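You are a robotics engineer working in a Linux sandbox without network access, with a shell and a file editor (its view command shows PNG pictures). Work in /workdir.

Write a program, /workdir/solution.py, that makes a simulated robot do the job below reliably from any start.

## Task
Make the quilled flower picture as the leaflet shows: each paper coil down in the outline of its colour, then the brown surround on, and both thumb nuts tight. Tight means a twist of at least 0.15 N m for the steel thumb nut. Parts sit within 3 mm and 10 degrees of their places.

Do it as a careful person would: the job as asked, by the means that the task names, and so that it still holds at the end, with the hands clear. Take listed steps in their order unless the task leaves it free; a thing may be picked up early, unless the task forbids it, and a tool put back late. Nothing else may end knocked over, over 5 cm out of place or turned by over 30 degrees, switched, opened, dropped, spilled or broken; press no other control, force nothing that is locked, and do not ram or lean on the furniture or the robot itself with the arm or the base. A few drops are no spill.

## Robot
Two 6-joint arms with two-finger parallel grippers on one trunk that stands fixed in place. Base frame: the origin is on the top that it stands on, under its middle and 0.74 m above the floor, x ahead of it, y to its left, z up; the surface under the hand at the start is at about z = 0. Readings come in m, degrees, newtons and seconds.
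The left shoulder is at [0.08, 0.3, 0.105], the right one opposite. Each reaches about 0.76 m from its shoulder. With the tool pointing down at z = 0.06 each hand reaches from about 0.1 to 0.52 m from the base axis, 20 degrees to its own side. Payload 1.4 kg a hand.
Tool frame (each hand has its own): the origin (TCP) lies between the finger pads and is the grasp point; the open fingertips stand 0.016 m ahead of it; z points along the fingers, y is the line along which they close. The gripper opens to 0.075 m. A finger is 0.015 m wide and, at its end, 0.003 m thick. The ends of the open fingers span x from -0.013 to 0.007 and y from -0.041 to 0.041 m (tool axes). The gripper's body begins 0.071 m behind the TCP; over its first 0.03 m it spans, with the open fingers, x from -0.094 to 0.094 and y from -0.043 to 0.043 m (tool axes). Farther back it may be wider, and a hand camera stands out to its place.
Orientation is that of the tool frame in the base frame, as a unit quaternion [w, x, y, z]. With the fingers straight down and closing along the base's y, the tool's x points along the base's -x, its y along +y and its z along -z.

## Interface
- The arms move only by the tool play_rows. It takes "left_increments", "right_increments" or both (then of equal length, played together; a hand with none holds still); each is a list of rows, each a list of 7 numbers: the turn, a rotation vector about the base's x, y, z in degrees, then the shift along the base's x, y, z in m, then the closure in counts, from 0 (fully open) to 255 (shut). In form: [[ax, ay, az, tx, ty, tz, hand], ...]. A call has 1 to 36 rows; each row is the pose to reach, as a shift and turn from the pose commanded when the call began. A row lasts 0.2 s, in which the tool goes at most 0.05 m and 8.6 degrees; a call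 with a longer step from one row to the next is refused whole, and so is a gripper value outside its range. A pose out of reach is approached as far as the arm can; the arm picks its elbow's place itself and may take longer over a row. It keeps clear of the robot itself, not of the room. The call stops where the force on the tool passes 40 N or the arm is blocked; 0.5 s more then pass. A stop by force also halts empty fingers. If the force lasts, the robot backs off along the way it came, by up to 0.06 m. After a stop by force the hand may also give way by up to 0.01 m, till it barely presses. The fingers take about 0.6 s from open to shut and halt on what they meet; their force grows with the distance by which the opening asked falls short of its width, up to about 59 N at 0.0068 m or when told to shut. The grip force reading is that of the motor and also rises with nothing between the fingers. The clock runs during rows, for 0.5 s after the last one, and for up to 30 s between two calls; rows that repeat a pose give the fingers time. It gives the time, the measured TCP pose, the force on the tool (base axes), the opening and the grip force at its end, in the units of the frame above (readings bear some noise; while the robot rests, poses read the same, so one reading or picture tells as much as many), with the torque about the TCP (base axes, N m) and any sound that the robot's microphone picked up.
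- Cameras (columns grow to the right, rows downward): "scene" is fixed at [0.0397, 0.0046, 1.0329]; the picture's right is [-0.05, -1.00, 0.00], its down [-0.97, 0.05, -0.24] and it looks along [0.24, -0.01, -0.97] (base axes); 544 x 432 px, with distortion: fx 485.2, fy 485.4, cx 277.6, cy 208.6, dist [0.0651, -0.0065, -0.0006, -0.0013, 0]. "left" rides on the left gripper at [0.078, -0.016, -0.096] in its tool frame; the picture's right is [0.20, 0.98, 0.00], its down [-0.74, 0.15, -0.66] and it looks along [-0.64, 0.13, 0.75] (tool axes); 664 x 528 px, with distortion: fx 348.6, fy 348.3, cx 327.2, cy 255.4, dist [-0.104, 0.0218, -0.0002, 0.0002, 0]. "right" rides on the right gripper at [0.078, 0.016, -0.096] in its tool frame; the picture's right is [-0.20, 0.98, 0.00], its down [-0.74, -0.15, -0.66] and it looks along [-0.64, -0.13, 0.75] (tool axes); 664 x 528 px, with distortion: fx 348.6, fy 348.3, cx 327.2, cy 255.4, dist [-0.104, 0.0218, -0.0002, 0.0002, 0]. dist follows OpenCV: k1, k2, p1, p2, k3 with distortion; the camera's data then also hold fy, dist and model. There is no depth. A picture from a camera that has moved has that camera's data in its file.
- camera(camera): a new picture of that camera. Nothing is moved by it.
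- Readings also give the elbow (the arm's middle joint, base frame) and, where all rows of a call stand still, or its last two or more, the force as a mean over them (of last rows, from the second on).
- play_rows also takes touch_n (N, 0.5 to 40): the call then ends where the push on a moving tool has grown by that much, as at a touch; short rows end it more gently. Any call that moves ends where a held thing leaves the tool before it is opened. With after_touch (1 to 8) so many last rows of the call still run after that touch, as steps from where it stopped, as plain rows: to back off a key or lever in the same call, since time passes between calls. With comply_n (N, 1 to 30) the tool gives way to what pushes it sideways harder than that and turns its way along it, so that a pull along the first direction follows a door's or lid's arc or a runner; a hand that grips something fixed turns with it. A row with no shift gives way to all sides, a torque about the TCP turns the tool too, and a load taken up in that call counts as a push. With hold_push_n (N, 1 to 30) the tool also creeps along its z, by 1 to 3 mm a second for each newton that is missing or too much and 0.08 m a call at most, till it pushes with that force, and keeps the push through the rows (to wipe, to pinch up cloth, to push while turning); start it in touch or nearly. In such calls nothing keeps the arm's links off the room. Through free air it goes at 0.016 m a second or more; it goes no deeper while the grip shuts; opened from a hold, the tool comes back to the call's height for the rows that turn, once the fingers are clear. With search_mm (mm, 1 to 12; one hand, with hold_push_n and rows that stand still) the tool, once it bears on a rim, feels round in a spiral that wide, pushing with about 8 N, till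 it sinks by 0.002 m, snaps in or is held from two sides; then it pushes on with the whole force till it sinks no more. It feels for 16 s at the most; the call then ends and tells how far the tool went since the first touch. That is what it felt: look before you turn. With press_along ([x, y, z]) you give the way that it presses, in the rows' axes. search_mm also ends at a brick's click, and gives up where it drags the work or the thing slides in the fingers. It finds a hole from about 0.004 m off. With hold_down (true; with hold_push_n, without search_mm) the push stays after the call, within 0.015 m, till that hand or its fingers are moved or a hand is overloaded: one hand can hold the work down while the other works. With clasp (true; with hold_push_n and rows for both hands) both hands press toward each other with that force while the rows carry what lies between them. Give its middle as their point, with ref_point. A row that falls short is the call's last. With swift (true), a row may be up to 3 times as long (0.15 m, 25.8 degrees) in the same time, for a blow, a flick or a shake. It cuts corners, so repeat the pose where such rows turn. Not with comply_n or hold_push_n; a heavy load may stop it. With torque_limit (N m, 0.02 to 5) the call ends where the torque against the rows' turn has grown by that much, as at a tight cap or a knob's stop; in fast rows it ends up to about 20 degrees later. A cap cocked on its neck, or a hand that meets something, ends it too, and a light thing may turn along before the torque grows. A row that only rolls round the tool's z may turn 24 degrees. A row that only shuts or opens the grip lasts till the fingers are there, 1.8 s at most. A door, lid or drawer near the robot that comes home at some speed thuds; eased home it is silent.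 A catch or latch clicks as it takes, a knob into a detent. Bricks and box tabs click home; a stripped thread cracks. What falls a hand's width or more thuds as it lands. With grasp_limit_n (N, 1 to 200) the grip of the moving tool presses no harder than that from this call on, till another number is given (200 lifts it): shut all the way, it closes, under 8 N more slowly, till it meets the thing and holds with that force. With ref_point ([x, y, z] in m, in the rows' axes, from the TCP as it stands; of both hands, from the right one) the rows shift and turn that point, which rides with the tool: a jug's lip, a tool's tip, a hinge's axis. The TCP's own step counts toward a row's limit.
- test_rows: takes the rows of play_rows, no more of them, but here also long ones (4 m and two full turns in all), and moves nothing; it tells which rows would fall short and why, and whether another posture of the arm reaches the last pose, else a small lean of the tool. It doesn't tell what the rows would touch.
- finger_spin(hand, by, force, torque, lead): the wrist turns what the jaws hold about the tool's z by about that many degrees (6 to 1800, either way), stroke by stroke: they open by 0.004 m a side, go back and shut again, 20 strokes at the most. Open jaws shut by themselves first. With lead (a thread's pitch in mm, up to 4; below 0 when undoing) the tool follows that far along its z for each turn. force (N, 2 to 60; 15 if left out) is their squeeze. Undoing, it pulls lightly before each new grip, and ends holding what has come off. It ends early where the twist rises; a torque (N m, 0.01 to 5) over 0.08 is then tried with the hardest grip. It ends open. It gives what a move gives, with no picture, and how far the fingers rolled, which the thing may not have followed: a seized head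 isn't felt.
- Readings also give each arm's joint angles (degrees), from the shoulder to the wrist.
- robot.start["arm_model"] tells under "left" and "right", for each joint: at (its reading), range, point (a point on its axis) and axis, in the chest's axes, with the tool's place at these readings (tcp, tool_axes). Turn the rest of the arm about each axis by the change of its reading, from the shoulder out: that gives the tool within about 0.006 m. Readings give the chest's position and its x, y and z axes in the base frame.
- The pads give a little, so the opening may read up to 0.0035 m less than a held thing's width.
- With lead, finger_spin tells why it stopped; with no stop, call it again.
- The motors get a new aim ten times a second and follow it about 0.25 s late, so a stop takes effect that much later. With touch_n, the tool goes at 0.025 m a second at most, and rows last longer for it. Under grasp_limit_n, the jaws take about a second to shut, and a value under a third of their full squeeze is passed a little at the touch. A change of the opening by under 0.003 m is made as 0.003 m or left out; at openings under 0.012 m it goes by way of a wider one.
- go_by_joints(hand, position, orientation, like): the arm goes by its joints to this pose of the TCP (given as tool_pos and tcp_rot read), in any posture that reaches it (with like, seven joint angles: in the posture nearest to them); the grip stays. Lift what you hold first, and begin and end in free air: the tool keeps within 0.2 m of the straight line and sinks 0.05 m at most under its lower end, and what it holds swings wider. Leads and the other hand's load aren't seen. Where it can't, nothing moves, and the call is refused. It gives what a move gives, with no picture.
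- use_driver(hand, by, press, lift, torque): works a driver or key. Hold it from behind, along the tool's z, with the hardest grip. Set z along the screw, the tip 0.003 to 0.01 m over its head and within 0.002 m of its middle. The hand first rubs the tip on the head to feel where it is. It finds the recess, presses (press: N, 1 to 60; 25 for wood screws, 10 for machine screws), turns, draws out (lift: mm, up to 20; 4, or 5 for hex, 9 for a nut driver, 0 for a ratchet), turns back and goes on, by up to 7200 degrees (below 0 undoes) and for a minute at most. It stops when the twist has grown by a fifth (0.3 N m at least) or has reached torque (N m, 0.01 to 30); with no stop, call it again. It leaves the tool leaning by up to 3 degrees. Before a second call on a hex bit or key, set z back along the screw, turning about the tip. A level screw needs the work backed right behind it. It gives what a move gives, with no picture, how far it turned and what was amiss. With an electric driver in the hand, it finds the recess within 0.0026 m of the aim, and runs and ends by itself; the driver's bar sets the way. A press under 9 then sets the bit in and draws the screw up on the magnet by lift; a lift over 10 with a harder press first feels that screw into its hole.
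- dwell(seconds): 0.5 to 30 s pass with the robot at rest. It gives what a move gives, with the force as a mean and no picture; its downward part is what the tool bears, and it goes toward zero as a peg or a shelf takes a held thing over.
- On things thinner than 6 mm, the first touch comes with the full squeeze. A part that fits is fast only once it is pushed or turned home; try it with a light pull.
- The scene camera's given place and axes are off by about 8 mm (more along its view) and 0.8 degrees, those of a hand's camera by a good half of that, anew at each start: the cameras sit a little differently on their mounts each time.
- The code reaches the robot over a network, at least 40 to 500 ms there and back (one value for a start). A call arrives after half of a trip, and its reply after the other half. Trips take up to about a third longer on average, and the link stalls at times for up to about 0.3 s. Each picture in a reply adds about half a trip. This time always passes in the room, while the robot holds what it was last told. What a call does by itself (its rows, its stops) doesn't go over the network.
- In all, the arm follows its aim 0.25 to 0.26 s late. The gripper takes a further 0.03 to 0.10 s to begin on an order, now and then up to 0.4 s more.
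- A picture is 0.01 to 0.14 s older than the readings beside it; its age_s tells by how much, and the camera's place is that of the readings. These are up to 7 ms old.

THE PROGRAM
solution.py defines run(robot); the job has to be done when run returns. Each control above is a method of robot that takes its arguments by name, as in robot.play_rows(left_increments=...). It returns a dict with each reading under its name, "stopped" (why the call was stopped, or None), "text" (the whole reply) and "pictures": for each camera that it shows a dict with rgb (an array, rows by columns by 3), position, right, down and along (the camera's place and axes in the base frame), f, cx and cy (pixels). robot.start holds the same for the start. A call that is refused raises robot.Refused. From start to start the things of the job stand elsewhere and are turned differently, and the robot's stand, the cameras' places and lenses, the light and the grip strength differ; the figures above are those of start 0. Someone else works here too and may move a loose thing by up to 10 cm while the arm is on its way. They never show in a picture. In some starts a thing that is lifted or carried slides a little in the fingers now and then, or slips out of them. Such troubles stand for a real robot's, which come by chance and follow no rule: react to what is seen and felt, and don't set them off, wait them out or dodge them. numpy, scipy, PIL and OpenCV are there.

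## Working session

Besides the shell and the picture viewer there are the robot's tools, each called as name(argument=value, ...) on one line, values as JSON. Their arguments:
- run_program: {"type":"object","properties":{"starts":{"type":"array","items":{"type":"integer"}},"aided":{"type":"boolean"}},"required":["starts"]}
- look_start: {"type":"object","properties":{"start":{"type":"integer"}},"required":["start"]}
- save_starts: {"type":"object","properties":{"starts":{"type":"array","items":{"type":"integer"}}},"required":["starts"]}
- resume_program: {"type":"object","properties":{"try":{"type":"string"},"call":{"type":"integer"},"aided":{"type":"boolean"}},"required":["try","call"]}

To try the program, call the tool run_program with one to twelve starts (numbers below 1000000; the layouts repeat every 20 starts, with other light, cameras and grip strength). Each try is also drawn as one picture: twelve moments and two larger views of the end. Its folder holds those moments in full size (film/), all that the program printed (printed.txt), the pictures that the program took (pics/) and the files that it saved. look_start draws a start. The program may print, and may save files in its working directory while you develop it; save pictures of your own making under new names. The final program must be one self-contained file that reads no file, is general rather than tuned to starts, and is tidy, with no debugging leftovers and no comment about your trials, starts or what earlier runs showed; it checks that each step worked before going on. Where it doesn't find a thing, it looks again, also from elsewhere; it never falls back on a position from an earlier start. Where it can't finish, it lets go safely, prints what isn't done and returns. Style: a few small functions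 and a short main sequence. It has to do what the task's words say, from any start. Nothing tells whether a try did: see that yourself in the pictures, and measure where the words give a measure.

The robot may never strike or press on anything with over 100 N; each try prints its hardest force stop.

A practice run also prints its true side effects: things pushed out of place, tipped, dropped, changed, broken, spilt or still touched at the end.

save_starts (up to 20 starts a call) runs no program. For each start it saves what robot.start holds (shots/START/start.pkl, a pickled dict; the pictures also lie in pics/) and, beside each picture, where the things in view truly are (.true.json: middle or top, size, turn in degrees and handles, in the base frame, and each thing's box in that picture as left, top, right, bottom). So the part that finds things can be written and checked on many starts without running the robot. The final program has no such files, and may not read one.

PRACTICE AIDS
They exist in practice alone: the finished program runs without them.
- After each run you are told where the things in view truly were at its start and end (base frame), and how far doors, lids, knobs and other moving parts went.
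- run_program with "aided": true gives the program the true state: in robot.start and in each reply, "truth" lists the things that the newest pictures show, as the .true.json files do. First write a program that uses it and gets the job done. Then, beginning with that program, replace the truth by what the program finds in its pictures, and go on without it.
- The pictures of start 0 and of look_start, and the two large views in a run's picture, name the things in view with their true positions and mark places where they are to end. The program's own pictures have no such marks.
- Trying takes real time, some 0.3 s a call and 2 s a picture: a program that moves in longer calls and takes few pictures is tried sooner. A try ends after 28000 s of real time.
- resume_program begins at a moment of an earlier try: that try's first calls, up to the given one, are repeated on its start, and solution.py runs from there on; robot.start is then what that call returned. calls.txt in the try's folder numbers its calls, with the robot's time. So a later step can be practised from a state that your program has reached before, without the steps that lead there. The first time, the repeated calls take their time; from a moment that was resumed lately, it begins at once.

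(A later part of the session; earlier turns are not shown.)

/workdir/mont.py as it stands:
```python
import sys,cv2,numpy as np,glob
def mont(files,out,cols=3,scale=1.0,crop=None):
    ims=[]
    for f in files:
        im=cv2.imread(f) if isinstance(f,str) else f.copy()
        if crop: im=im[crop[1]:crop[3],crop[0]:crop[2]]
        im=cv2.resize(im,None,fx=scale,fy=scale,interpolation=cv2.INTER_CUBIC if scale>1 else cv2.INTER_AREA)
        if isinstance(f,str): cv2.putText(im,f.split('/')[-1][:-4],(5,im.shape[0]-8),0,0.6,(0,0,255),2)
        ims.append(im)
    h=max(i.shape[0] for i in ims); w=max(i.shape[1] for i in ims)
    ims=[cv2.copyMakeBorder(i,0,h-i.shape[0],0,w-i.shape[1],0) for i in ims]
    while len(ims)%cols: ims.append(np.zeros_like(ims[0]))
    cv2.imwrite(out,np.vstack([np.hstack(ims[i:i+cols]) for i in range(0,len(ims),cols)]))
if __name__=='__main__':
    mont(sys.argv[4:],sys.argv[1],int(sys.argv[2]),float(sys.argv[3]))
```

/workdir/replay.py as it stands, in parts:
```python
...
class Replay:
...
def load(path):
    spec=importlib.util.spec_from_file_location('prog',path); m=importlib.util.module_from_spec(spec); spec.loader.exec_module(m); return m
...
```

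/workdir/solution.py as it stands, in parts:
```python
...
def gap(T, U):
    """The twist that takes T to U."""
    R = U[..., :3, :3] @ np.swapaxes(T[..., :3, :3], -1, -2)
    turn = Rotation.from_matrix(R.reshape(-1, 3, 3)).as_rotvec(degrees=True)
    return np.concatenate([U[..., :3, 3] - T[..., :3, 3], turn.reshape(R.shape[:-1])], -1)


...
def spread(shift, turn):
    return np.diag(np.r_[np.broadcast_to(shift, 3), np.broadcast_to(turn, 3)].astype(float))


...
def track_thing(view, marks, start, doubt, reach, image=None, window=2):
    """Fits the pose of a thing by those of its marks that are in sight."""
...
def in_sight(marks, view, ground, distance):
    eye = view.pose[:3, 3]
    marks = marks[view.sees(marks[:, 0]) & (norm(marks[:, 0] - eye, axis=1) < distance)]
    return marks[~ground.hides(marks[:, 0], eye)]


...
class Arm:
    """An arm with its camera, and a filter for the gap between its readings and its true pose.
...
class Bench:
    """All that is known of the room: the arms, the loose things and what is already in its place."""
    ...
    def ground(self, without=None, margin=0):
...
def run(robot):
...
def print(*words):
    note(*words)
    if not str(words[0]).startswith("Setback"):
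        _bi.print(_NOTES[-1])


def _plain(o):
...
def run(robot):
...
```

run_program(starts=[307,1049,309,317,1039,1001,1013,1002])

```text
start 307: the program ran to its end; ended at 1812 s after 833 calls; force stops 0; side effects: none; picture: runs/036_start307/film.png
truly, at the start (base frame, m): centre coil middle [0.176, -0.003, 0.009], turned -139.0 degrees; petal coil middle [0.27, -0.065, 0.025], turned -50.0 degrees; petal coil middle [0.538, -0.063, 0.025], turned -38.0 degrees; petal coil middle [0.28, 0.008, 0.025], turned 48.0 degrees; petal coil middle [0.48, -0.043, 0.025], turned 77.0 degrees; petal coil middle [0.328, -0.133, 0.025], turned -92.0 degrees; leaf coil middle [0.393, -0.033, 0.025], turned 170.0 degrees; bud coil middle [0.206, -0.105, 0.009], turned 90.0 degrees; leaf coil middle [0.488, -0.158, 0.025], turned -95.0 degrees; bud coil middle [0.494, 0.077, 0.025], turned 118.0 degrees; picture surround middle [0.335, 0.45, 0.03], turned -90.0 degrees; steel thumb nut middle [0.525, 0.024, 0.023], turned -68.0 degrees; steel thumb nut middle [0.54, 0.24, 0.023], turned 113.0 degrees; quilling board middle [0.38, 0.185, 0.013], turned -90.0 degrees; picture panel middle [0.335, 0.185, 0.034], turned -90.0 degrees; quilling leaflet middle [0.665, 0.185, 0.133], turned -90.0 degrees
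truly, at the end (base frame, m): centre coil middle [0.356, 0.186, 0.037], turned -81.0 degrees; petal coil middle [0.397, 0.186, 0.037], turned 1.0 degrees; petal coil middle [0.369, 0.147, 0.037], turned -71.0 degrees; petal coil middle [0.322, 0.161, 0.037], turned -143.0 degrees; petal coil middle [0.322, 0.21, 0.037], turned 144.0 degrees; petal coil middle [0.369, 0.225, 0.037], turned 73.0 degrees; leaf coil middle [0.275, 0.154, 0.037], turned 110.0 degrees; bud coil middle [0.311, 0.251, 0.037], turned 57.0 degrees; leaf coil middle [0.274, 0.216, 0.037], turned -110.0 degrees; bud coil middle [0.312, 0.12, 0.037], turned 28.0 degrees; picture surround middle [0.336, 0.185, 0.034], turned -89.0 degrees; steel thumb nut middle [0.337, 0.083, 0.047], turned -112.0 degrees; steel thumb nut middle [0.335, 0.289, 0.047], turned 152.0 degrees; picture panel middle [0.336, 0.186, 0.034], turned -90.0 degrees; quilling board middle [0.38, 0.185, 0.013], turned -90.0 degrees; orange t-shirt middle [0.394, 0.757, 0.038], its own corners (two of the hem, then the upper outer ends) [[0.35, 0.772, 0.005], [0.405, 0.775, 0.005], [0.493, 0.776, 0.005], [0.349, 0.705, 0.005]], the middle of its top edge [0.424, 0.755, 0.061], 19% lying open
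[508] Setback: the surround has slid in the fingers
[833] The picture is finished.
[833] cpu 82 robot time 1812.0

start 1049: the program ran to its end; ended at 1673 s after 797 calls; force stops 0; side effects: none; picture: runs/036_start1049/film.png
truly, at the start (base frame, m): centre coil middle [0.144, 0.064, 0.009], turned -58.0 degrees; petal coil middle [0.331, -0.29, 0.025], turned 16.0 degrees; petal coil middle [0.268, -0.062, 0.025], turned 19.0 degrees; petal coil middle [0.421, -0.294, 0.025], turned -27.0 degrees; petal coil middle [0.443, -0.183, 0.025], turned 117.0 degrees; leaf coil middle [0.336, -0.11, 0.025], turned 159.0 degrees; leaf coil middle [0.305, -0.202, 0.025], turned 160.0 degrees; bud coil middle [0.459, 0.002, 0.025], turned 139.0 degrees; picture surround middle [0.285, 0.35, 0.03], turned -90.0 degrees; steel thumb nut middle [0.444, 0.051, 0.023], turned 88.0 degrees; steel thumb nut middle [0.439, -0.089, 0.023], turned -90.0 degrees; quilling board middle [0.33, 0.085, 0.013], turned -90.0 degrees; picture panel middle [0.285, 0.085, 0.034], turned -90.0 degrees; quilling leaflet middle [0.627, 0.087, 0.133], turned -90.0 degrees; orange t-shirt middle [0.344, 0.657, 0.038], its own corners (two of the hem, then the upper outer ends) [[0.3, 0.672, 0.005], [0.355, 0.675, 0.005], [0.443, 0.676, 0.005], [0.299, 0.605, 0.005]], the middle of its top edge [0.374, 0.655, 0.061], 19% lying open; grey shirt tray middle [0.35, 0.665, 0.043], turned -90.0 degrees
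truly, at the end (base frame, m): centre coil middle [0.306, 0.085, 0.037], turned 51.0 degrees; petal coil middle [0.348, 0.085, 0.037], turned 1.0 degrees; petal coil middle [0.319, 0.046, 0.037], turned -71.0 degrees; petal coil middle [0.273, 0.06, 0.037], turned -143.0 degrees; petal coil middle [0.272, 0.109, 0.037], turned 145.0 degrees; petal coil middle [0.318, 0.124, 0.037], turned 73.0 degrees; bud coil middle [0.261, 0.15, 0.037], turned 59.0 degrees; leaf coil middle [0.224, 0.114, 0.037], turned -109.0 degrees; picture surround middle [0.286, 0.085, 0.034], turned -89.0 degrees; steel thumb nut middle [0.284, 0.188, 0.047], turned -25.0 degrees; orange t-shirt middle [0.344, 0.657, 0.038], its own corners (two of the hem, then the upper outer ends) [[0.3, 0.672, 0.005], [0.355, 0.675, 0.005], [0.443, 0.676, 0.005], [0.299, 0.605, 0.005]], the middle of its top edge [0.374, 0.655, 0.061], 19% lying open; grey shirt tray middle [0.35, 0.665, 0.043], turned -90.0 degrees
[53] Setback: the left arm stopped: out of reach
[155] Setback: the right arm stopped: out of reach
[275] Setback: the pink part is not where it was
[797] The picture is finished.
[797] cpu 67 robot time 1673.0

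start 309: the program ran to its end; ended at 1685 s after 837 calls; force stops 0; side effects: none; picture: runs/036_start309/film.png
truly, at the start (base frame, m): centre coil middle [0.144, 0.064, 0.009], turned -58.0 degrees; petal coil middle [0.146, -0.21, 0.011], turned 113.0 degrees; petal coil middle [0.331, -0.29, 0.025], turned 16.0 degrees; petal coil middle [0.268, -0.062, 0.025], turned 19.0 degrees; petal coil middle [0.421, -0.294, 0.025], turned -27.0 degrees; petal coil middle [0.443, -0.183, 0.025], turned 117.0 degrees; leaf coil middle [0.336, -0.11, 0.025], turned 159.0 degrees; bud coil middle [0.181, -0.285, 0.025], turned 102.0 degrees; leaf coil middle [0.305, -0.202, 0.025], turned 160.0 degrees; bud coil middle [0.459, 0.002, 0.025], turned 139.0 degrees; picture surround middle [0.285, 0.35, 0.03], turned -90.0 degrees; steel thumb nut middle [0.444, 0.051, 0.023], turned 88.0 degrees; steel thumb nut middle [0.439, -0.089, 0.023], turned -90.0 degrees; quilling board middle [0.33, 0.085, 0.013], turned -90.0 degrees; picture panel middle [0.285, 0.085, 0.034], turned -90.0 degrees; quilling leaflet middle [0.627, 0.087, 0.133], turned -90.0 degrees
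truly, at the end (base frame, m): centre coil middle [0.305, 0.085, 0.037], turned -79.0 degrees; petal coil middle [0.347, 0.086, 0.037], turned 1.0 degrees; petal coil middle [0.319, 0.047, 0.037], turned -71.0 degrees; petal coil middle [0.272, 0.061, 0.037], turned -143.0 degrees; petal coil middle [0.272, 0.109, 0.037], turned 145.0 degrees; petal coil middle [0.318, 0.125, 0.037], turned 73.0 degrees; leaf coil middle [0.225, 0.054, 0.037], turned -69.0 degrees; bud coil middle [0.261, 0.151, 0.037], turned 180.0 degrees; leaf coil middle [0.224, 0.115, 0.037], turned -110.0 degrees; bud coil middle [0.262, 0.019, 0.037], turned 2.0 degrees; picture surround middle [0.286, 0.084, 0.034], turned -89.0 degrees; steel thumb nut middle [0.284, 0.188, 0.047], turned -27.0 degrees; steel thumb nut middle [0.287, -0.018, 0.047], turned 166.0 degrees; orange t-shirt middle [0.344, 0.657, 0.038], its own corners (two of the hem, then the upper outer ends) [[0.3, 0.672, 0.005], [0.355, 0.675, 0.005], [0.443, 0.676, 0.005], [0.299, 0.605, 0.005]], the middle of its top edge [0.374, 0.655, 0.061], 19% lying open; grey shirt tray middle [0.35, 0.665, 0.043], turned -90.0 degrees
[108] Setback: the right arm stopped: out of reach
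[112] Setback: the right arm stopped: out of reach
[116] Setback: the right arm stopped: out of reach
[131] Setback: the right arm stopped: stopped in row 5 (right hand): the held thing left the tool; the command
[137] Setback: the red part is not where it was
[149] Setback: the right arm stopped: stopped in row 3 (right hand): the held thing left the tool; the command
[161] Setback: the right arm stopped: stopped in row 3 (right hand): the held thing left the tool; the command
[172] Setback: the part isn't properly between the fingers
[837] The picture is finished.
[837] cpu 63 robot time 1684.8

start 317: the program ran to its end; ended at 1439 s after 709 calls; force stops 0; side effects: none; picture: runs/036_start317/film.png
truly, at the start (base frame, m): centre coil middle [0.237, -0.156, 0.025], turned -123.0 degrees; petal coil middle [0.237, -0.209, 0.025], turned -58.0 degrees; petal coil middle [0.505, -0.294, 0.025], turned -47.0 degrees; petal coil middle [0.34, -0.14, 0.025], turned 70.0 degrees; petal coil middle [0.425, -0.284, 0.025], turned -4.0 degrees; petal coil middle [0.34, -0.21, 0.025], turned 170.0 degrees; leaf coil middle [0.476, 0.149, 0.025], turned -101.0 degrees; bud coil middle [0.23, -0.261, 0.025], turned 173.0 degrees; leaf coil middle [0.508, -0.24, 0.025], turned -6.0 degrees; bud coil middle [0.489, -0.071, 0.025], turned 43.0 degrees; picture surround middle [0.335, 0.3, 0.03], turned -90.0 degrees; steel thumb nut middle [0.502, 0.049, 0.023], turned 88.0 degrees; steel thumb nut middle [0.514, -0.138, 0.023], turned -45.0 degrees; quilling board middle [0.38, 0.035, 0.013], turned -90.0 degrees; picture panel middle [0.335, 0.035, 0.034], turned -90.0 degrees; orange t-shirt middle [0.394, 0.607, 0.038], its own corners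 (two of the hem, then the upper outer ends) [[0.35, 0.622, 0.005], [0.405, 0.625, 0.005], [0.493, 0.626, 0.005], [0.349, 0.555, 0.005]], the middle of its top edge [0.424, 0.605, 0.061], 19% lying open
truly, at the end (base frame, m): centre coil middle [0.355, 0.034, 0.037], turned -3.0 degrees; petal coil middle [0.397, 0.034, 0.037], turned -1.0 degrees; petal coil middle [0.367, -0.004, 0.037], turned -73.0 degrees; petal coil middle [0.321, 0.011, 0.037], turned -145.0 degrees; petal coil middle [0.322, 0.059, 0.037], turned 143.0 degrees; petal coil middle [0.368, 0.074, 0.037], turned 71.0 degrees; leaf coil middle [0.273, 0.006, 0.037], turned -71.0 degrees; bud coil middle [0.312, 0.101, 0.037], turned -39.0 degrees; leaf coil middle [0.274, 0.067, 0.037], turned 69.0 degrees; bud coil middle [0.31, -0.031, 0.037], turned -63.0 degrees; picture surround middle [0.335, 0.034, 0.034], turned -91.0 degrees; steel thumb nut middle [0.337, 0.138, 0.047], turned 120.0 degrees; steel thumb nut middle [0.333, -0.068, 0.047], turned -19.0 degrees; orange t-shirt middle [0.394, 0.607, 0.038], its own corners (two of the hem, then the upper outer ends) [[0.35, 0.622, 0.005], [0.405, 0.625, 0.005], [0.493, 0.626, 0.005], [0.349, 0.555, 0.005]], the middle of its top edge [0.424, 0.605, 0.061], 19% lying open; grey shirt tray middle [0.4, 0.615, 0.043], turned -90.0 degrees
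[26] Setback: the yellow part is not where it was
[709] The picture is finished.
[709] cpu 50 robot time 1439.3

start 1039: the program ran to its end; ended at 2931 s after 1617 calls; force stops 0; side effects: none; picture: runs/036_start1039/film.png
truly, at the start (base frame, m): centre coil middle [0.182, -0.175, 0.009], turned 140.0 degrees; petal coil middle [0.197, -0.394, 0.011], turned -115.0 degrees; petal coil middle [0.379, -0.392, 0.025], turned -50.0 degrees; petal coil middle [0.346, -0.218, 0.025], turned 156.0 degrees; petal coil middle [0.453, -0.322, 0.025], turned -123.0 degrees; petal coil middle [0.581, -0.313, 0.009], turned -78.0 degrees; leaf coil middle [0.517, 0.065, 0.025], turned 126.0 degrees; bud coil middle [0.2, -0.291, 0.009], turned -30.0 degrees; leaf coil middle [0.457, -0.404, 0.025], turned -13.0 degrees; bud coil middle [0.54, -0.138, 0.025], turned 91.0 degrees; picture surround middle [0.335, 0.25, 0.03], turned -90.0 degrees; steel thumb nut middle [0.484, -0.128, 0.023], turned -127.0 degrees; steel thumb nut middle [0.529, -0.237, 0.023], turned -21.0 degrees; orange t-shirt middle [0.394, 0.557, 0.038], its own corners (two of the hem, then the upper outer ends) [[0.35, 0.572, 0.005], [0.405, 0.575, 0.005], [0.493, 0.576, 0.005], [0.349, 0.505, 0.005]], the middle of its top edge [0.424, 0.555, 0.061], 19% lying open; grey shirt tray middle [0.4, 0.565, 0.043], turned -90.0 degrees; picture panel middle [0.335, -0.015, 0.034], turned -90.0 degrees
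truly, at the end (base frame, m): centre coil middle [0.355, -0.014, 0.037], turned -50.0 degrees; petal coil middle [0.397, -0.012, 0.037], turned 3.0 degrees; petal coil middle [0.269, -0.178, 0.025], turned 166.0 degrees; petal coil middle [0.323, -0.039, 0.037], turned -142.0 degrees; petal coil middle [0.321, 0.009, 0.037], turned 146.0 degrees; petal coil middle [0.48, 0.121, 0.025], turned -110.0 degrees; leaf coil middle [0.275, -0.048, 0.037], turned 112.0 degrees; bud coil middle [0.314, -0.082, 0.037], turned -44.0 degrees; leaf coil middle [0.273, 0.014, 0.037], turned 73.0 degrees; bud coil middle [0.309, 0.05, 0.037], turned 118.0 degrees; picture surround middle [0.336, -0.015, 0.034], turned -87.0 degrees; steel thumb nut middle [0.331, 0.088, 0.047], turned -120.0 degrees; steel thumb nut middle [0.34, -0.118, 0.047], turned -153.0 degrees; orange t-shirt middle [0.394, 0.557, 0.038], its own corners (two of the hem, then the upper outer ends) [[0.35, 0.572, 0.005], [0.405, 0.575, 0.005], [0.493, 0.576, 0.005], [0.349, 0.505, 0.005]], the middle of its top edge [0.424, 0.555, 0.061], 19% lying open; grey shirt tray middle [0.4, 0.565, 0.043], turned -90.0 degrees
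[391] Setback: the teal part is not where it was
[776] Setback: the right arm stopped: stopped in row 5 (right hand): the held thing left the tool; the command
[792] Setback: the steel part is not where it was
[809] Setback: the steel part is not where it was
[826] Setback: the steel part is not where it was
[843] Setback: the steel part is not where it was
[860] Setback: the steel part is not where it was
[900] Setback: grasping anew
[1617] Not done: everything, as the hands can't find their bearings.
[1617] cpu 132 robot time 2930.6

start 1001: the program ran to its end; ended at 3830 s after 2130 calls; force stops 0; side effects: none; picture: runs/036_start1001/film.png
truly, at the start (base frame, m): centre coil middle [0.189, -0.074, 0.009], turned 66.0 degrees; petal coil middle [0.193, -0.155, 0.011], turned 33.0 degrees; petal coil middle [0.41, -0.258, 0.025], turned -59.0 degrees; petal coil middle [0.28, -0.024, 0.025], turned 173.0 degrees; petal coil middle [0.51, -0.203, 0.025], turned -115.0 degrees; petal coil middle [0.451, -0.283, 0.011], turned -26.0 degrees; leaf coil middle [0.436, -0.05, 0.025], turned 0.0 degrees; bud coil middle [0.204, -0.229, 0.009], turned 89.0 degrees; leaf coil middle [0.356, -0.103, 0.025], turned 81.0 degrees; bud coil middle [0.539, -0.042, 0.025], turned 13.0 degrees; picture surround middle [0.335, 0.4, 0.03], turned -90.0 degrees; steel thumb nut middle [0.481, 0.284, 0.023], turned -69.0 degrees; steel thumb nut middle [0.534, 0.188, 0.023], turned -180.0 degrees; quilling board middle [0.38, 0.135, 0.013], turned -90.0 degrees; picture panel middle [0.335, 0.135, 0.034], turned -90.0 degrees; quilling leaflet middle [0.664, 0.051, 0.133], turned -91.0 degrees
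truly, at the end (base frame, m): centre coil middle [0.355, 0.134, 0.037], turned 99.0 degrees; petal coil middle [0.396, 0.132, 0.037], turned -2.0 degrees; petal coil middle [0.366, 0.094, 0.037], turned -74.0 degrees; petal coil middle [0.321, 0.111, 0.037], turned -146.0 degrees; petal coil middle [0.323, 0.16, 0.037], turned 141.0 degrees; petal coil middle [0.369, 0.173, 0.037], turned 70.0 degrees; leaf coil middle [0.275, 0.169, 0.037], turned -113.0 degrees; bud coil middle [0.314, 0.202, 0.037], turned -5.0 degrees; leaf coil middle [0.273, 0.106, 0.037], turned 107.0 degrees; bud coil middle [0.308, 0.07, 0.037], turned -61.0 degrees; picture surround middle [0.335, 0.135, 0.034], turned -93.0 degrees; steel thumb nut middle [0.34, 0.238, 0.047], turned 147.0 degrees; steel thumb nut middle [0.537, 0.208, 0.029], turned 163.0 degrees; orange t-shirt middle [0.394, 0.707, 0.038], its own corners (two of the hem, then the upper outer ends) [[0.35, 0.722, 0.005], [0.405, 0.725, 0.005], [0.493, 0.726, 0.005], [0.349, 0.655, 0.005]], the middle of its top edge [0.424, 0.705, 0.061], 19% lying open; grey shirt tray middle [0.4, 0.715, 0.043], turned -90.0 degrees; picture panel middle [0.335, 0.135, 0.034], turned -93.0 degrees
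[282] Setback: the purple part is not where it was
[562] Setback: the part isn't properly between the fingers
[737] Setback: the left arm stopped: stopped in row 6 (left hand): the held thing left the tool; the commanded
[737] Setback: grasping anew
[738] Setback: the part isn't properly between the fingers
[750] Setback: the steel part is not where it was
[808] Setback: no steel part is in sight
[866] Setback: no steel part is in sight
[2130] Not done: a nut.
[2130] cpu 252 robot time 3829.6

start 1013: the program ran to its end; ended at 1715 s after 916 calls; force stops 0; side effects: none; picture: runs/036_start1013/film.png
truly, at the start (base frame, m): centre coil middle [0.181, 0.129, 0.009], turned -129.0 degrees; petal coil middle [0.168, -0.168, 0.009], turned 156.0 degrees; petal coil middle [0.47, -0.282, 0.011], turned 170.0 degrees; petal coil middle [0.201, -0.041, 0.009], turned 114.0 degrees; petal coil middle [0.4, -0.161, 0.025], turned -42.0 degrees; petal coil middle [0.395, -0.261, 0.025], turned 51.0 degrees; leaf coil middle [0.478, -0.002, 0.025], turned -109.0 degrees; bud coil middle [0.172, -0.221, 0.009], turned 154.0 degrees; leaf coil middle [0.495, -0.191, 0.025], turned 128.0 degrees; bud coil middle [0.422, -0.082, 0.025], turned -124.0 degrees; picture surround middle [0.335, 0.4, 0.03], turned -90.0 degrees; steel thumb nut middle [0.473, 0.198, 0.023], turned -100.0 degrees; steel thumb nut middle [0.492, 0.067, 0.023], turned 101.0 degrees; quilling board middle [0.38, 0.135, 0.013], turned -90.0 degrees; picture panel middle [0.335, 0.135, 0.034], turned -90.0 degrees; quilling leaflet middle [0.669, 0.115, 0.133], turned -92.0 degrees
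truly, at the end (base frame, m): centre coil middle [0.355, 0.136, 0.037], turned -116.0 degrees; petal coil middle [0.396, 0.138, 0.037], turned 2.0 degrees; petal coil middle [0.369, 0.097, 0.037], turned -70.0 degrees; petal coil middle [0.323, 0.111, 0.037], turned -142.0 degrees; petal coil middle [0.32, 0.159, 0.037], turned 146.0 degrees; petal coil middle [0.366, 0.176, 0.037], turned 74.0 degrees; leaf coil middle [0.275, 0.102, 0.037], turned 112.0 degrees; bud coil middle [0.313, 0.069, 0.037], turned -31.0 degrees; leaf coil middle [0.272, 0.164, 0.037], turned -107.0 degrees; bud coil middle [0.309, 0.2, 0.037], turned -90.0 degrees; picture surround middle [0.335, 0.134, 0.034], turned -87.0 degrees; steel thumb nut middle [0.331, 0.238, 0.047], turned -116.0 degrees; steel thumb nut middle [0.339, 0.032, 0.047], turned -47.0 degrees; orange t-shirt middle [0.394, 0.707, 0.038], its own corners (two of the hem, then the upper outer ends) [[0.35, 0.722, 0.005], [0.405, 0.725, 0.005], [0.493, 0.726, 0.005], [0.349, 0.655, 0.005]], the middle of its top edge [0.424, 0.705, 0.061], 19% lying open; grey shirt tray middle [0.4, 0.715, 0.043], turned -90.0 degrees; picture panel middle [0.335, 0.135, 0.034], turned -88.0 degrees
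[162] Setback: the right arm stopped: stopped in row 4 (right hand): the held thing left the tool; the command
[167] Setback: the orange part is not where it was
[484] Setback: the teal part is not where it was
[916] The picture is finished.
[916] cpu 81 robot time 1714.8

start 1002: the program ran to its end; ended at 1989 s after 939 calls; force stops 0; side effects: none; picture: runs/036_start1002/film.png
truly, at the start (base frame, m): centre coil middle [0.179, -0.087, 0.025], turned 81.0 degrees; petal coil middle [0.129, -0.168, 0.009], turned -91.0 degrees; petal coil middle [0.291, -0.196, 0.025], turned -147.0 degrees; petal coil middle [0.25, -0.071, 0.025], turned 175.0 degrees; petal coil middle [0.487, -0.208, 0.025], turned 53.0 degrees; petal coil middle [0.442, -0.298, 0.025], turned -170.0 degrees; leaf coil middle [0.408, -0.134, 0.025], turned -131.0 degrees; bud coil middle [0.211, -0.331, 0.009], turned 0.0 degrees; leaf coil middle [0.306, -0.308, 0.025], turned 45.0 degrees; bud coil middle [0.443, -0.012, 0.025], turned -120.0 degrees; picture surround middle [0.285, 0.35, 0.03], turned -90.0 degrees; steel thumb nut middle [0.351, -0.084, 0.023], turned 41.0 degrees; steel thumb nut middle [0.479, 0.19, 0.023], turned 132.0 degrees; quilling board middle [0.33, 0.085, 0.013], turned -90.0 degrees; picture panel middle [0.285, 0.085, 0.034], turned -90.0 degrees; quilling leaflet middle [0.613, 0.1, 0.133], turned -90.0 degrees
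truly, at the end (base frame, m): centre coil middle [0.305, 0.086, 0.037], turned 103.0 degrees; petal coil middle [0.347, 0.087, 0.037], turned 2.0 degrees; petal coil middle [0.32, 0.047, 0.037], turned -70.0 degrees; petal coil middle [0.273, 0.06, 0.037], turned -142.0 degrees; petal coil middle [0.272, 0.109, 0.037], turned 145.0 degrees; petal coil middle [0.317, 0.126, 0.037], turned 74.0 degrees; leaf coil middle [0.226, 0.052, 0.037], turned -69.0 degrees; bud coil middle [0.259, 0.151, 0.037], turned 118.0 degrees; leaf coil middle [0.223, 0.115, 0.037], turned 72.0 degrees; bud coil middle [0.263, 0.018, 0.037], turned -2.0 degrees; picture surround middle [0.286, 0.085, 0.034], turned -88.0 degrees; steel thumb nut middle [0.288, -0.018, 0.047], turned 22.0 degrees; steel thumb nut middle [0.282, 0.188, 0.047], turned -172.0 degrees; orange t-shirt middle [0.344, 0.657, 0.038], its own corners (two of the hem, then the upper outer ends) [[0.3, 0.672, 0.005], [0.355, 0.675, 0.005], [0.443, 0.676, 0.005], [0.299, 0.605, 0.005]], the middle of its top edge [0.374, 0.655, 0.061], 19% lying open; grey shirt tray middle [0.35, 0.665, 0.043], turned -90.0 degrees
[54] Setback: the left arm stopped: out of reach
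[108] Setback: the orange part is not where it was
[147] Setback: the right arm stopped: out of reach
[519] Setback: the left arm stopped: out of reach
[525] Setback: the surround is not where it was
[588] Setback: the surround has slid in the fingers
[608] Setback: the surround has slid in the fingers
[939] The picture is finished.
[939] cpu 99 robot time 1988.6
```

```bash
cd /workdir && grep -n "Setback\|Not done\|leaflet" runs/036_start1039/notes.txt | cut -c1-130 | cut -d: -f2- | head -70; echo; awk -F'[][]' '$2>=755 && $2<=1010' runs/036_start1039/notes.txt | cut -c1-120 | grep -v "turned\|  off" | head -70
```

```text
[71] leaflet -6.0
[391] Setback: the teal part is not where it was
[776] Setback: the right arm stopped: stopped in row 5 (right hand): the held thing left the tool; the commanded pose is now t
[792] Setback: the steel part is not where it was
[809] Setback: the steel part is not where it was
[826] Setback: the steel part is not where it was
[843] Setback: the steel part is not where it was
[860] Setback: the steel part is not where it was
[900] Setback: grasping anew
[941] Setback: grasping anew
[978] Setback: grasping anew
[1015] Setback: grasping anew
[1056] Setback: grasping anew
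[1093] Setback: grasping anew
[1116] Setback: the orange part is not where it was
[1125] Setback: the orange part is not where it was
[1138] Setback: the right arm stopped: stopped in row 1 (right hand): the held thing left the tool; the commanded pose is now 
[1154] Setback: the part isn't properly between the fingers
[1169] Setback: the part isn't properly between the fingers
[1225] Setback: grasping anew
[1305] Setback: grasping anew
[1338] Setback: grasping anew
[1371] Setback: grasping anew
[1410] Setback: grasping anew
[1448] Setback: grasping anew
[1486] Setback: grasping anew
[1509] Setback: the blue part is not where it was
[1617] Not done: everything, as the hands can't find their bearings.

[776] Setback: the right arm stopped: stopped in row 5 (right hand): the held thing left the tool; the commanded pose is
[778] inspect steel False None None
[780] inspect steel False None None
[783] inspect steel False None None
[792] Setback: the steel part is not where it was
[797] inspect steel False None None
[799] inspect steel False None None
[802] inspect steel False None None
[809] Setback: the steel part is not where it was
[814] inspect steel False None None
[816] inspect steel False None None
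[819] inspect steel False None None
[826] Setback: the steel part is not where it was
[831] inspect steel False None None
[833] inspect steel False None None
[836] inspect steel False None None
[843] Setback: the steel part is not where it was
[848] inspect steel False None None
[850] inspect steel False None None
[853] inspect steel False None None
[860] Setback: the steel part is not where it was
[862] inspect yellow True [0.1 1.1 0.1] 0.35
[864] inspect yellow True [0.3 1.5 0. ] 0.23
[866] inspect orange False [-1.6  6.4  7.3] 1.56
[868] inspect orange False [-1.2  1.5  7.1] 0.37
[871] inspect orange False [4.2 6.4 7.5] 1.67
[878]   close 0.28 [ 2.7 -3.6 -0.3  0.1  1.6  5. ]
[882]   close 0.62 [ 4.3 -1.9 -0.1 -0.2 -0.  -7.1]
[882] orange right final [ 34.9 -40.9  43.5] 0 tilt 0
[887]   gripped [-0.2  0.6 -0.2] [ 0.2 -0.2  0.1]
[888]   pinned 0.63 [ 0.3 -0.6 -0.6]
[890]   in hand 0.66 [ 0.1 -0. ] pitched 0.7 [-0.   0.6] 2.58 22.9
[892]   in hand 0.58 [1.1 0.6] pitched 0.71 [-0.4  1.3] 4.37 23.0
[894]   in hand 0.92 [-1.6  7.9] pitched 0.68 [-0.4  1. ] 5.86 23.0
[896]   in hand 0.93 [-0.   0.3] pitched 0.98 [-0.5 -0.5] 4.9 23.0
[898]   in hand 0.86 [0.7 1.2] pitched 0.98 [-0.4  0.3] 5.38 23.3
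[900]   in hand 0.55 [2.8 3. ] pitched 0.97 [0.2 3. ] 9.4 25.0
[900]   caught -1.3
[900] Setback: grasping anew
[911]   close 0.98 [-0.  -0.1 -0.1 -0.2  0.1  0.2]
[911] orange right final [ -64.9 -163.4   24.5] 0 tilt 0
[915]   gripped [ 0.1  0.1 -1. ] [-0.4  0.2  0. ]
[916]   pinned 0.97 [ 0.3 -0.1 -0.4]
[919]   in hand 0.99 [-0.   0.1] pitched 0.99 [0.  0.1] 0.42 23.0
[921]   in hand 0.98 [ 0. -0.] pitched 0.98 [-0.   0.1] 0.4 23.0
[923]   in hand 0.97 [-0. -0.] pitched 0.97 [0.  0.1] 0.45 23.0
[925]   in hand 0.99 [ 1.9 -0.1] pitched 0.98 [0.  1.9] 2.43 23.1
[925]   caught -1.3
[927]   in hand 0.98 [ 0.2 -0.3] pitched 0.99 [-0.1  0.4] 1.9 23.1
[929]   in hand 0.98 [-0.  0.] pitched 0.99 [-0.   0.2] 1.7 23.1
[931]   in hand 0.98 [0. 0.] pitched 0.98 [-0.1  0.3] 1.77 23.1
[933]   in hand 0.98 [ 2.3 -0. ] pitched 0.98 [-0.2  2.2] 2.41 23.1
[933]   caught -1.94
[935]   in hand 0.98 [ 0.2 -0.7] pitched 0.98 [-0.   0.5] 2.2 23.1
[937]   in hand 0.98 [ 0. -0.] pitched 0.98 [0.  0.3] 2.03 23.1
[939]   in hand 0.98 [ 0. -0.] pitched 0.98 [0.  0.3] 1.98 23.1
[941]   in hand 0.97 [0.8 0.2] pitched 0.97 [0.1 1. ] 2.2 23.3
[941]   caught -0.17
[941] Setback: grasping anew
[952]   close 0.98 [-0.1 -0.1  0.1 -0.2  0.3  0. ]
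[952] orange right final [ -66.1 -163.1   24.5] 0 tilt 0
[956]   gripped [ 0.2  0.1 -0.6] [-0.3 -0.1  0.3]
[957]   pinned 0.98 [-0.3 -0.1  0.1]
[960]   in hand 0.99 [0.  0.3] pitched 0.99 [-0.  0.] 0.42 22.9
[962]   in hand 0.99 [0. 0.] pitched 0.99 [-0.  0.] 0.37 22.9
[964]   in hand 0.98 [ 0.  -0.2] pitched 0.98 [-0.  0.] 0.38 22.9
[966]   in hand 0.99 [0.5 0.2] pitched 0.99 [0.1 0.5] 0.92 23.1
[966]   caught -0.72
[968]   in hand 0.99 [0.  0.1] pitched 0.99 [-0.1  0.1] 0.88 23.1
[970]   in hand 0.99 [-0.  0.] pitched 0.99 [-0.1  0.1] 0.9 23.1
```

```bash
cd /workdir && cat show.py; awk -F'[][]' '$2>=715 && $2<=780' runs/036_start1039/notes.txt | cut -c1-130 | tail -22; python show.py runs/036_start1039 772,774,778,780,783,790,792,862,866,868,871,878 4 .55
```

```text
import sys
from replay import *
from mont import mont
def pics(folder,ids,cols=3,scale=.8,crop=None,out='v/a.png'):
    r=Replay(folder); ims=[]
    for i in ids:
        j=max(k for k in r.files if k<=i); im=cv2.imread(r.files[j])
        if crop: im=im[crop[1]:crop[3],crop[0]:crop[2]].copy()
        cv2.putText(im,str(j),(5,im.shape[0]-6),0,.5,(0,0,255),1); ims.append(im)
    mont(ims,out,cols,scale)
if __name__=='__main__':
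    a=sys.argv
    pics(a[1],[int(x) for x in a[2].split(',')],int(a[3]) if len(a)>3 else 3,float(a[4]) if len(a)>4 else .8,[int(x) for x in a[5].split(',')] if len(a)>5 else None)
[720]   turned 49.5 0 [-0.1 -0.5 -0.5  1.2] [-0.7, -3.3, 0.2] 0.07
[726]   turned 49.7 0 [-0.2  0.7 -0.2  0.9] [3.3, -0.5, 1.7] 0.06
[733]   turned 48.62 0 [ 0.2 -1.2 -0.2  0.8] [-1.0, -2.6, 0.3] 0.07
[740]   turned 47.62 0 [ 1.2 -1.4  0.2  1.1] [7.3, 2.9, 3.3] 0.09
[746]   turned 48.4 0 [-0.  -0.1 -1.   1. ] [4.0, 2.1, 0.6] 0.05
[753]   turned 47.22 0 [ 0.3 -1.1 -0.7  1.7] [2.5, -0.7, 0.9] 0.11
[759]   turned 47.07 0 [-0.4 -0.3 -0.3  1.2] [3.8, -0.4, 2.3] 0.02
[766]   turned 46.13 0 [-0.2 -0.6  0.   1.2] [2.9, -1.0, 2.0] 0.18
[773]   turned 45.57 0 [ 2.7 -4.3  0.7  1. ] [7.1, 0.4, 5.8] 0.21
[776] Setback: the right arm stopped: stopped in row 5 (right hand): the held thing left the tool; the commanded pose is now the m
[778] inspect steel False None None
[780] inspect steel False None None
```

View /workdir/v/a.png

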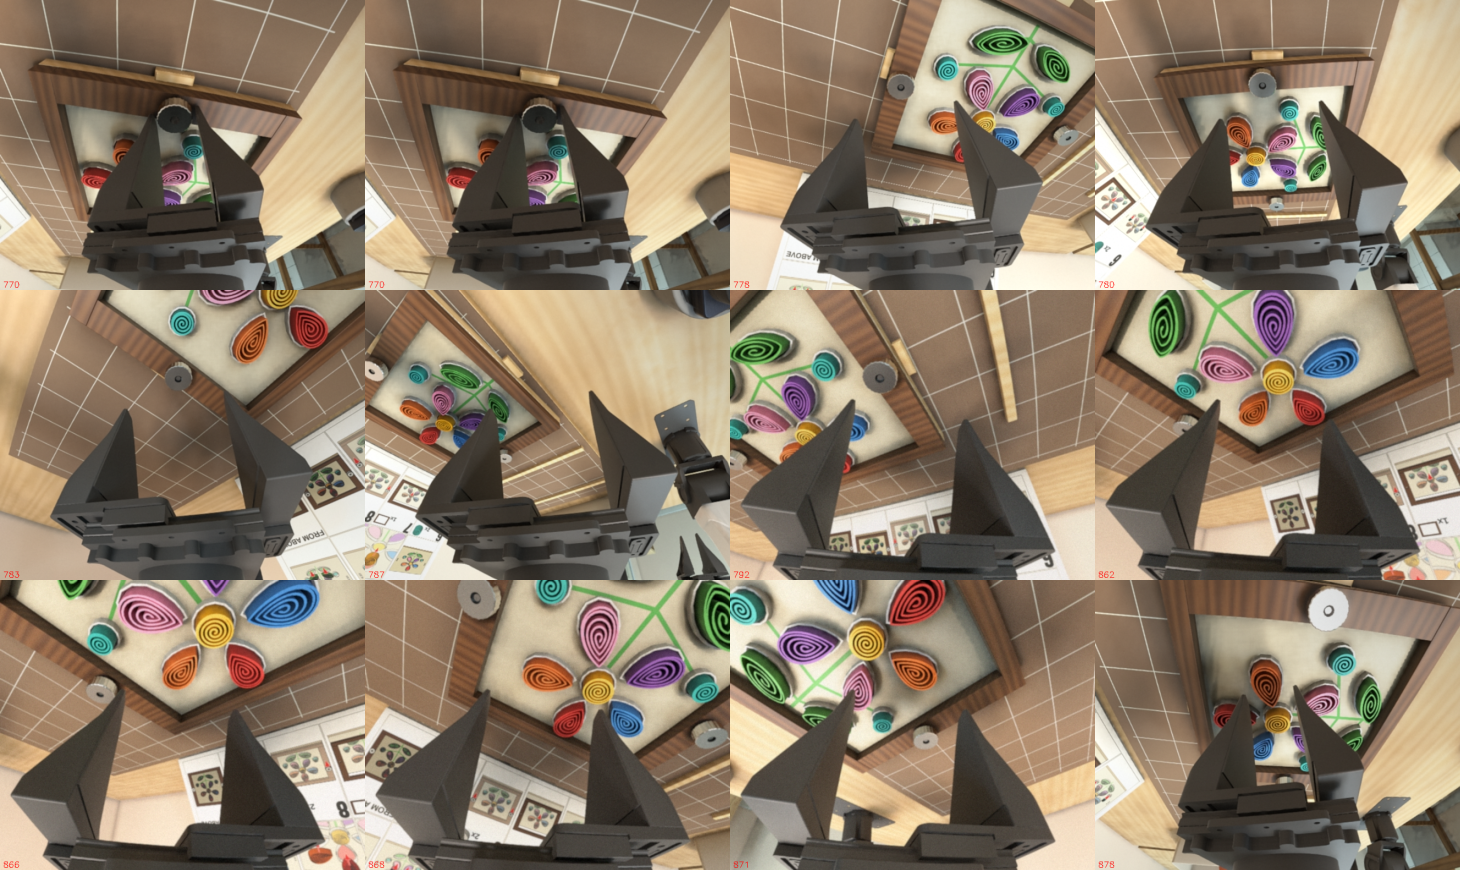

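```bash
cd /workdir && cat > t107.py <<'E'
import pickle,numpy as np, sys, replay, io, contextlib
np.set_printoptions(suppress=True,precision=1,linewidth=200)
f=sys.argv[1]; lo,hi=int(sys.argv[2]),int(sys.argv[3])
m=replay.load(f+'/solution.py'); r=replay.Replay(f,hi); rows=[]; keep={}
look=m.Bench.look; loc=m.Arm.locate_camera; st={}
def lc(self,*a):
    st['w']=loc(self,*a); return st['w']
m.Arm.locate_camera=lc
def lk(self,arm):
    before=self.panel.copy()
    if r.i>=lo: keep[r.i+1]=m._plain(self); keep[r.i+1]=pickle.dumps(keep[r.i+1])
    v=look(self,arm)
    if r.i>=lo:
        fit=m.track_thing(v,m.in_sight(m.PANEL_MARKS,v,self.ground(),220),before,m.spread((.5,.5,0),(0,0,.3)),2,v.log[...,2],3)
        rows.append(f"{r.i} {arm.side[0]} {int(st['w'])} {m.gap(np.eye(4),self.panel)[[0,1,5]]} {fit.found.sum()} {fit.found.mean():.2f} {fit.score:.2f}")
    return v
m.Bench.look=lk
try:
    with contextlib.redirect_stdout(io.StringIO()): m.run(r)
except replay.Done: pass
for i in range(0,len(rows),3): print(' | '.join(x.ljust(44) for x in rows[i:i+3]))
pickle.dump(keep,open('pk/look_%s.pkl'%f.split('/')[-1],'wb'))
E
python t107.py runs/036_start1039 640 905; ls -la pk/look*
```

```text
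643 l 1 [ 0.6  0.5 -0.2] 66 0.84 0.78        | 649 l 1 [ 0.5  0.6 -0.2] 65 0.84 0.78        | 654 l 1 [ 0.5  0.4 -0.1] 68 0.87 0.79       
664 r 1 [ 0.5  0.4 -0.1] 0 0.00 0.00         | 667 r 1 [ 0.5  0.4 -0.1] 0 0.00 0.00         | 672 r 1 [ 0.5  0.4 -0.1] 0 0.00 0.00        
673 r 1 [ 0.5  0.4 -0.1] 0 0.00 0.00         | 675 r 1 [-0.7  0.1 -1.4] 79 0.88 0.73        | 677 r 1 [-0.7  0.1 -1.5] 90 0.91 0.77       
679 r 1 [-0.6  0.  -1.4] 102 0.88 0.78       | 683 r 1 [-0.5  0.  -1.4] 65 0.82 0.71        | 685 r 1 [-0.5  0.  -1.4] 19 0.70 0.50       
692 r 1 [-0.5  0.  -1.4] 20 0.67 0.49        | 699 r 1 [-0.5  0.  -1.4] 23 0.74 0.56        | 706 r 1 [-0.5  0.  -1.4] 22 0.71 0.54       
712 r 1 [-0.5  0.  -1.4] 23 0.74 0.61        | 718 r 1 [-0.5  0.  -1.4] 23 0.74 0.58        | 724 r 1 [-0.5  0.  -1.4] 22 0.71 0.57       
730 r 1 [-0.5  0.  -1.4] 20 0.67 0.53        | 737 r 1 [-0.5  0.  -1.4] 22 0.71 0.59        | 744 r 1 [-0.5  0.  -1.4] 20 0.62 0.52       
750 r 1 [-0.5  0.  -1.4] 21 0.68 0.61        | 757 r 1 [-0.5  0.  -1.4] 20 0.62 0.57        | 763 r 1 [-0.5  0.  -1.4] 23 0.74 0.59       
770 r 1 [-0.5  0.  -1.4] 25 0.64 0.52        | 778 r 1 [-0.5  0.  -1.4] 26 0.33 0.21        | 780 r 1 [-0.5  0.  -1.4] 0 0.00 0.00        
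783 r 1 [-0.5  0.  -1.4] 16 0.24 0.09        | 785 r 1 [-0.5  0.  -1.4] 20 0.49 0.25        | 787 r 1 [-0.5  0.  -1.4] 0 0.00 0.00        
792 l 1 [-0.5  0.  -1.4] 50 0.37 0.29        | 797 r 1 [-0.5  0.  -1.4] 34 0.44 0.27        | 799 r 1 [-0.5  0.  -1.4] 0 0.00 0.00        
802 r 1 [-0.5  0.  -1.4] 19 0.28 0.06        | 804 r 1 [-0.5  0.  -1.4] 15 0.42 0.20        | 809 l 1 [-0.5  0.  -1.4] 42 0.32 0.23       
814 r 1 [-0.5  0.  -1.4] 28 0.35 0.23        | 816 r 1 [-0.5  0.  -1.4] 0 0.00 0.00         | 819 r 1 [-0.5  0.  -1.4] 17 0.25 0.09       
821 r 1 [-0.5  0.  -1.4] 19 0.46 0.27        | 826 l 1 [-0.5  0.  -1.4] 39 0.30 0.18        | 831 r 1 [-0.5  0.  -1.4] 31 0.40 0.26       
833 r 1 [-0.5  0.  -1.4] 0 0.00 0.00         | 836 r 1 [-0.5  0.  -1.4] 16 0.24 0.06        | 838 r 1 [-0.5  0.  -1.4] 16 0.43 0.28       
843 l 1 [-0.5  0.  -1.4] 36 0.27 0.19        | 848 r 1 [-0.5  0.  -1.4] 28 0.36 0.25        | 850 r 1 [-0.5  0.  -1.4] 0 0.00 0.00        
853 r 1 [-0.5  0.  -1.4] 15 0.22 0.09        | 855 r 1 [-0.5  0.  -1.4] 16 0.41 0.19        | 860 l 1 [-0.5  0.  -1.4] 44 0.33 0.22       
862 l 1 [-0.5  0.  -1.4] 31 0.18 0.10        | 864 l 1 [-0.5  0.  -1.4] 55 0.33 0.39        | 866 l 1 [-0.5  0.  -1.4] 16 0.14 0.00       
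868 l 1 [-0.5  0.  -1.4] 35 0.18 0.07        | 871 l 1 [-0.5  0.  -1.4] 33 0.17 -0.02       | 873 l 1 [-0.5  0.  -1.4] 26 0.23 0.04       
878 r 1 [-0.5  0.  -1.4] 20 0.16 0.01        | 880 r 1 [-0.5  0.  -1.4] 29 0.16 -0.01       | 882 r 1 [-0.5  0.  -1.4] 21 0.18 -0.01      
887 r 1 [-0.5  0.  -1.4] 24 0.23 0.10        | 888 r 1 [-0.5  0.  -1.4] 27 0.26 0.17        | 890 r 1 [-0.5  0.  -1.4] 25 0.26 -0.08      
892 r 1 [-0.5  0.  -1.4] 24 0.25 0.07        | 894 r 1 [-0.5  0.  -1.4] 25 0.27 0.03        | 896 r 1 [-0.5  0.  -1.4] 33 0.29 0.06       
898 r 1 [-0.5  0.  -1.4] 24 0.22 -0.03       | 900 r 1 [-0.5  0.  -1.4] 27 0.25 0.09        | 904 r 1 [-0.5  0.  -1.4] 23 0.41 0.37       
-rw-r--r-- 1 agent agent 161850053 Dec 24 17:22 pk/look_036_start1039.pkl
```

```bash
cd /workdir && awk -F'[][]' '$2>=725 && $2<=810' runs/036_start1001/notes.txt | cut -c1-130 | tail -14; python show.py runs/036_start1001 735,736,741,750,760,762,764,766,790,792,794,796 4 .55
```

```text
[735]   gripped [ 0.4 -0.   0.8] [0.3 0.3 0.4]
[736]   pinned 0.94 [ 0.2  0.1 -4.6]
[737] Setback: the left arm stopped: stopped in row 6 (left hand): the held thing left the tool; the commanded pose is now the mea
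[737] Setback: grasping anew
[738] Setback: the part isn't properly between the fingers
[742] inspect steel False None None
[744] inspect steel False None None
[747] inspect steel False None None
[750] Setback: the steel part is not where it was
[752] inspect steel False None None
[754] inspect steel False None None
[757] inspect steel False None None
[808] Setback: no steel part is in sight
[810] inspect steel False None None
```

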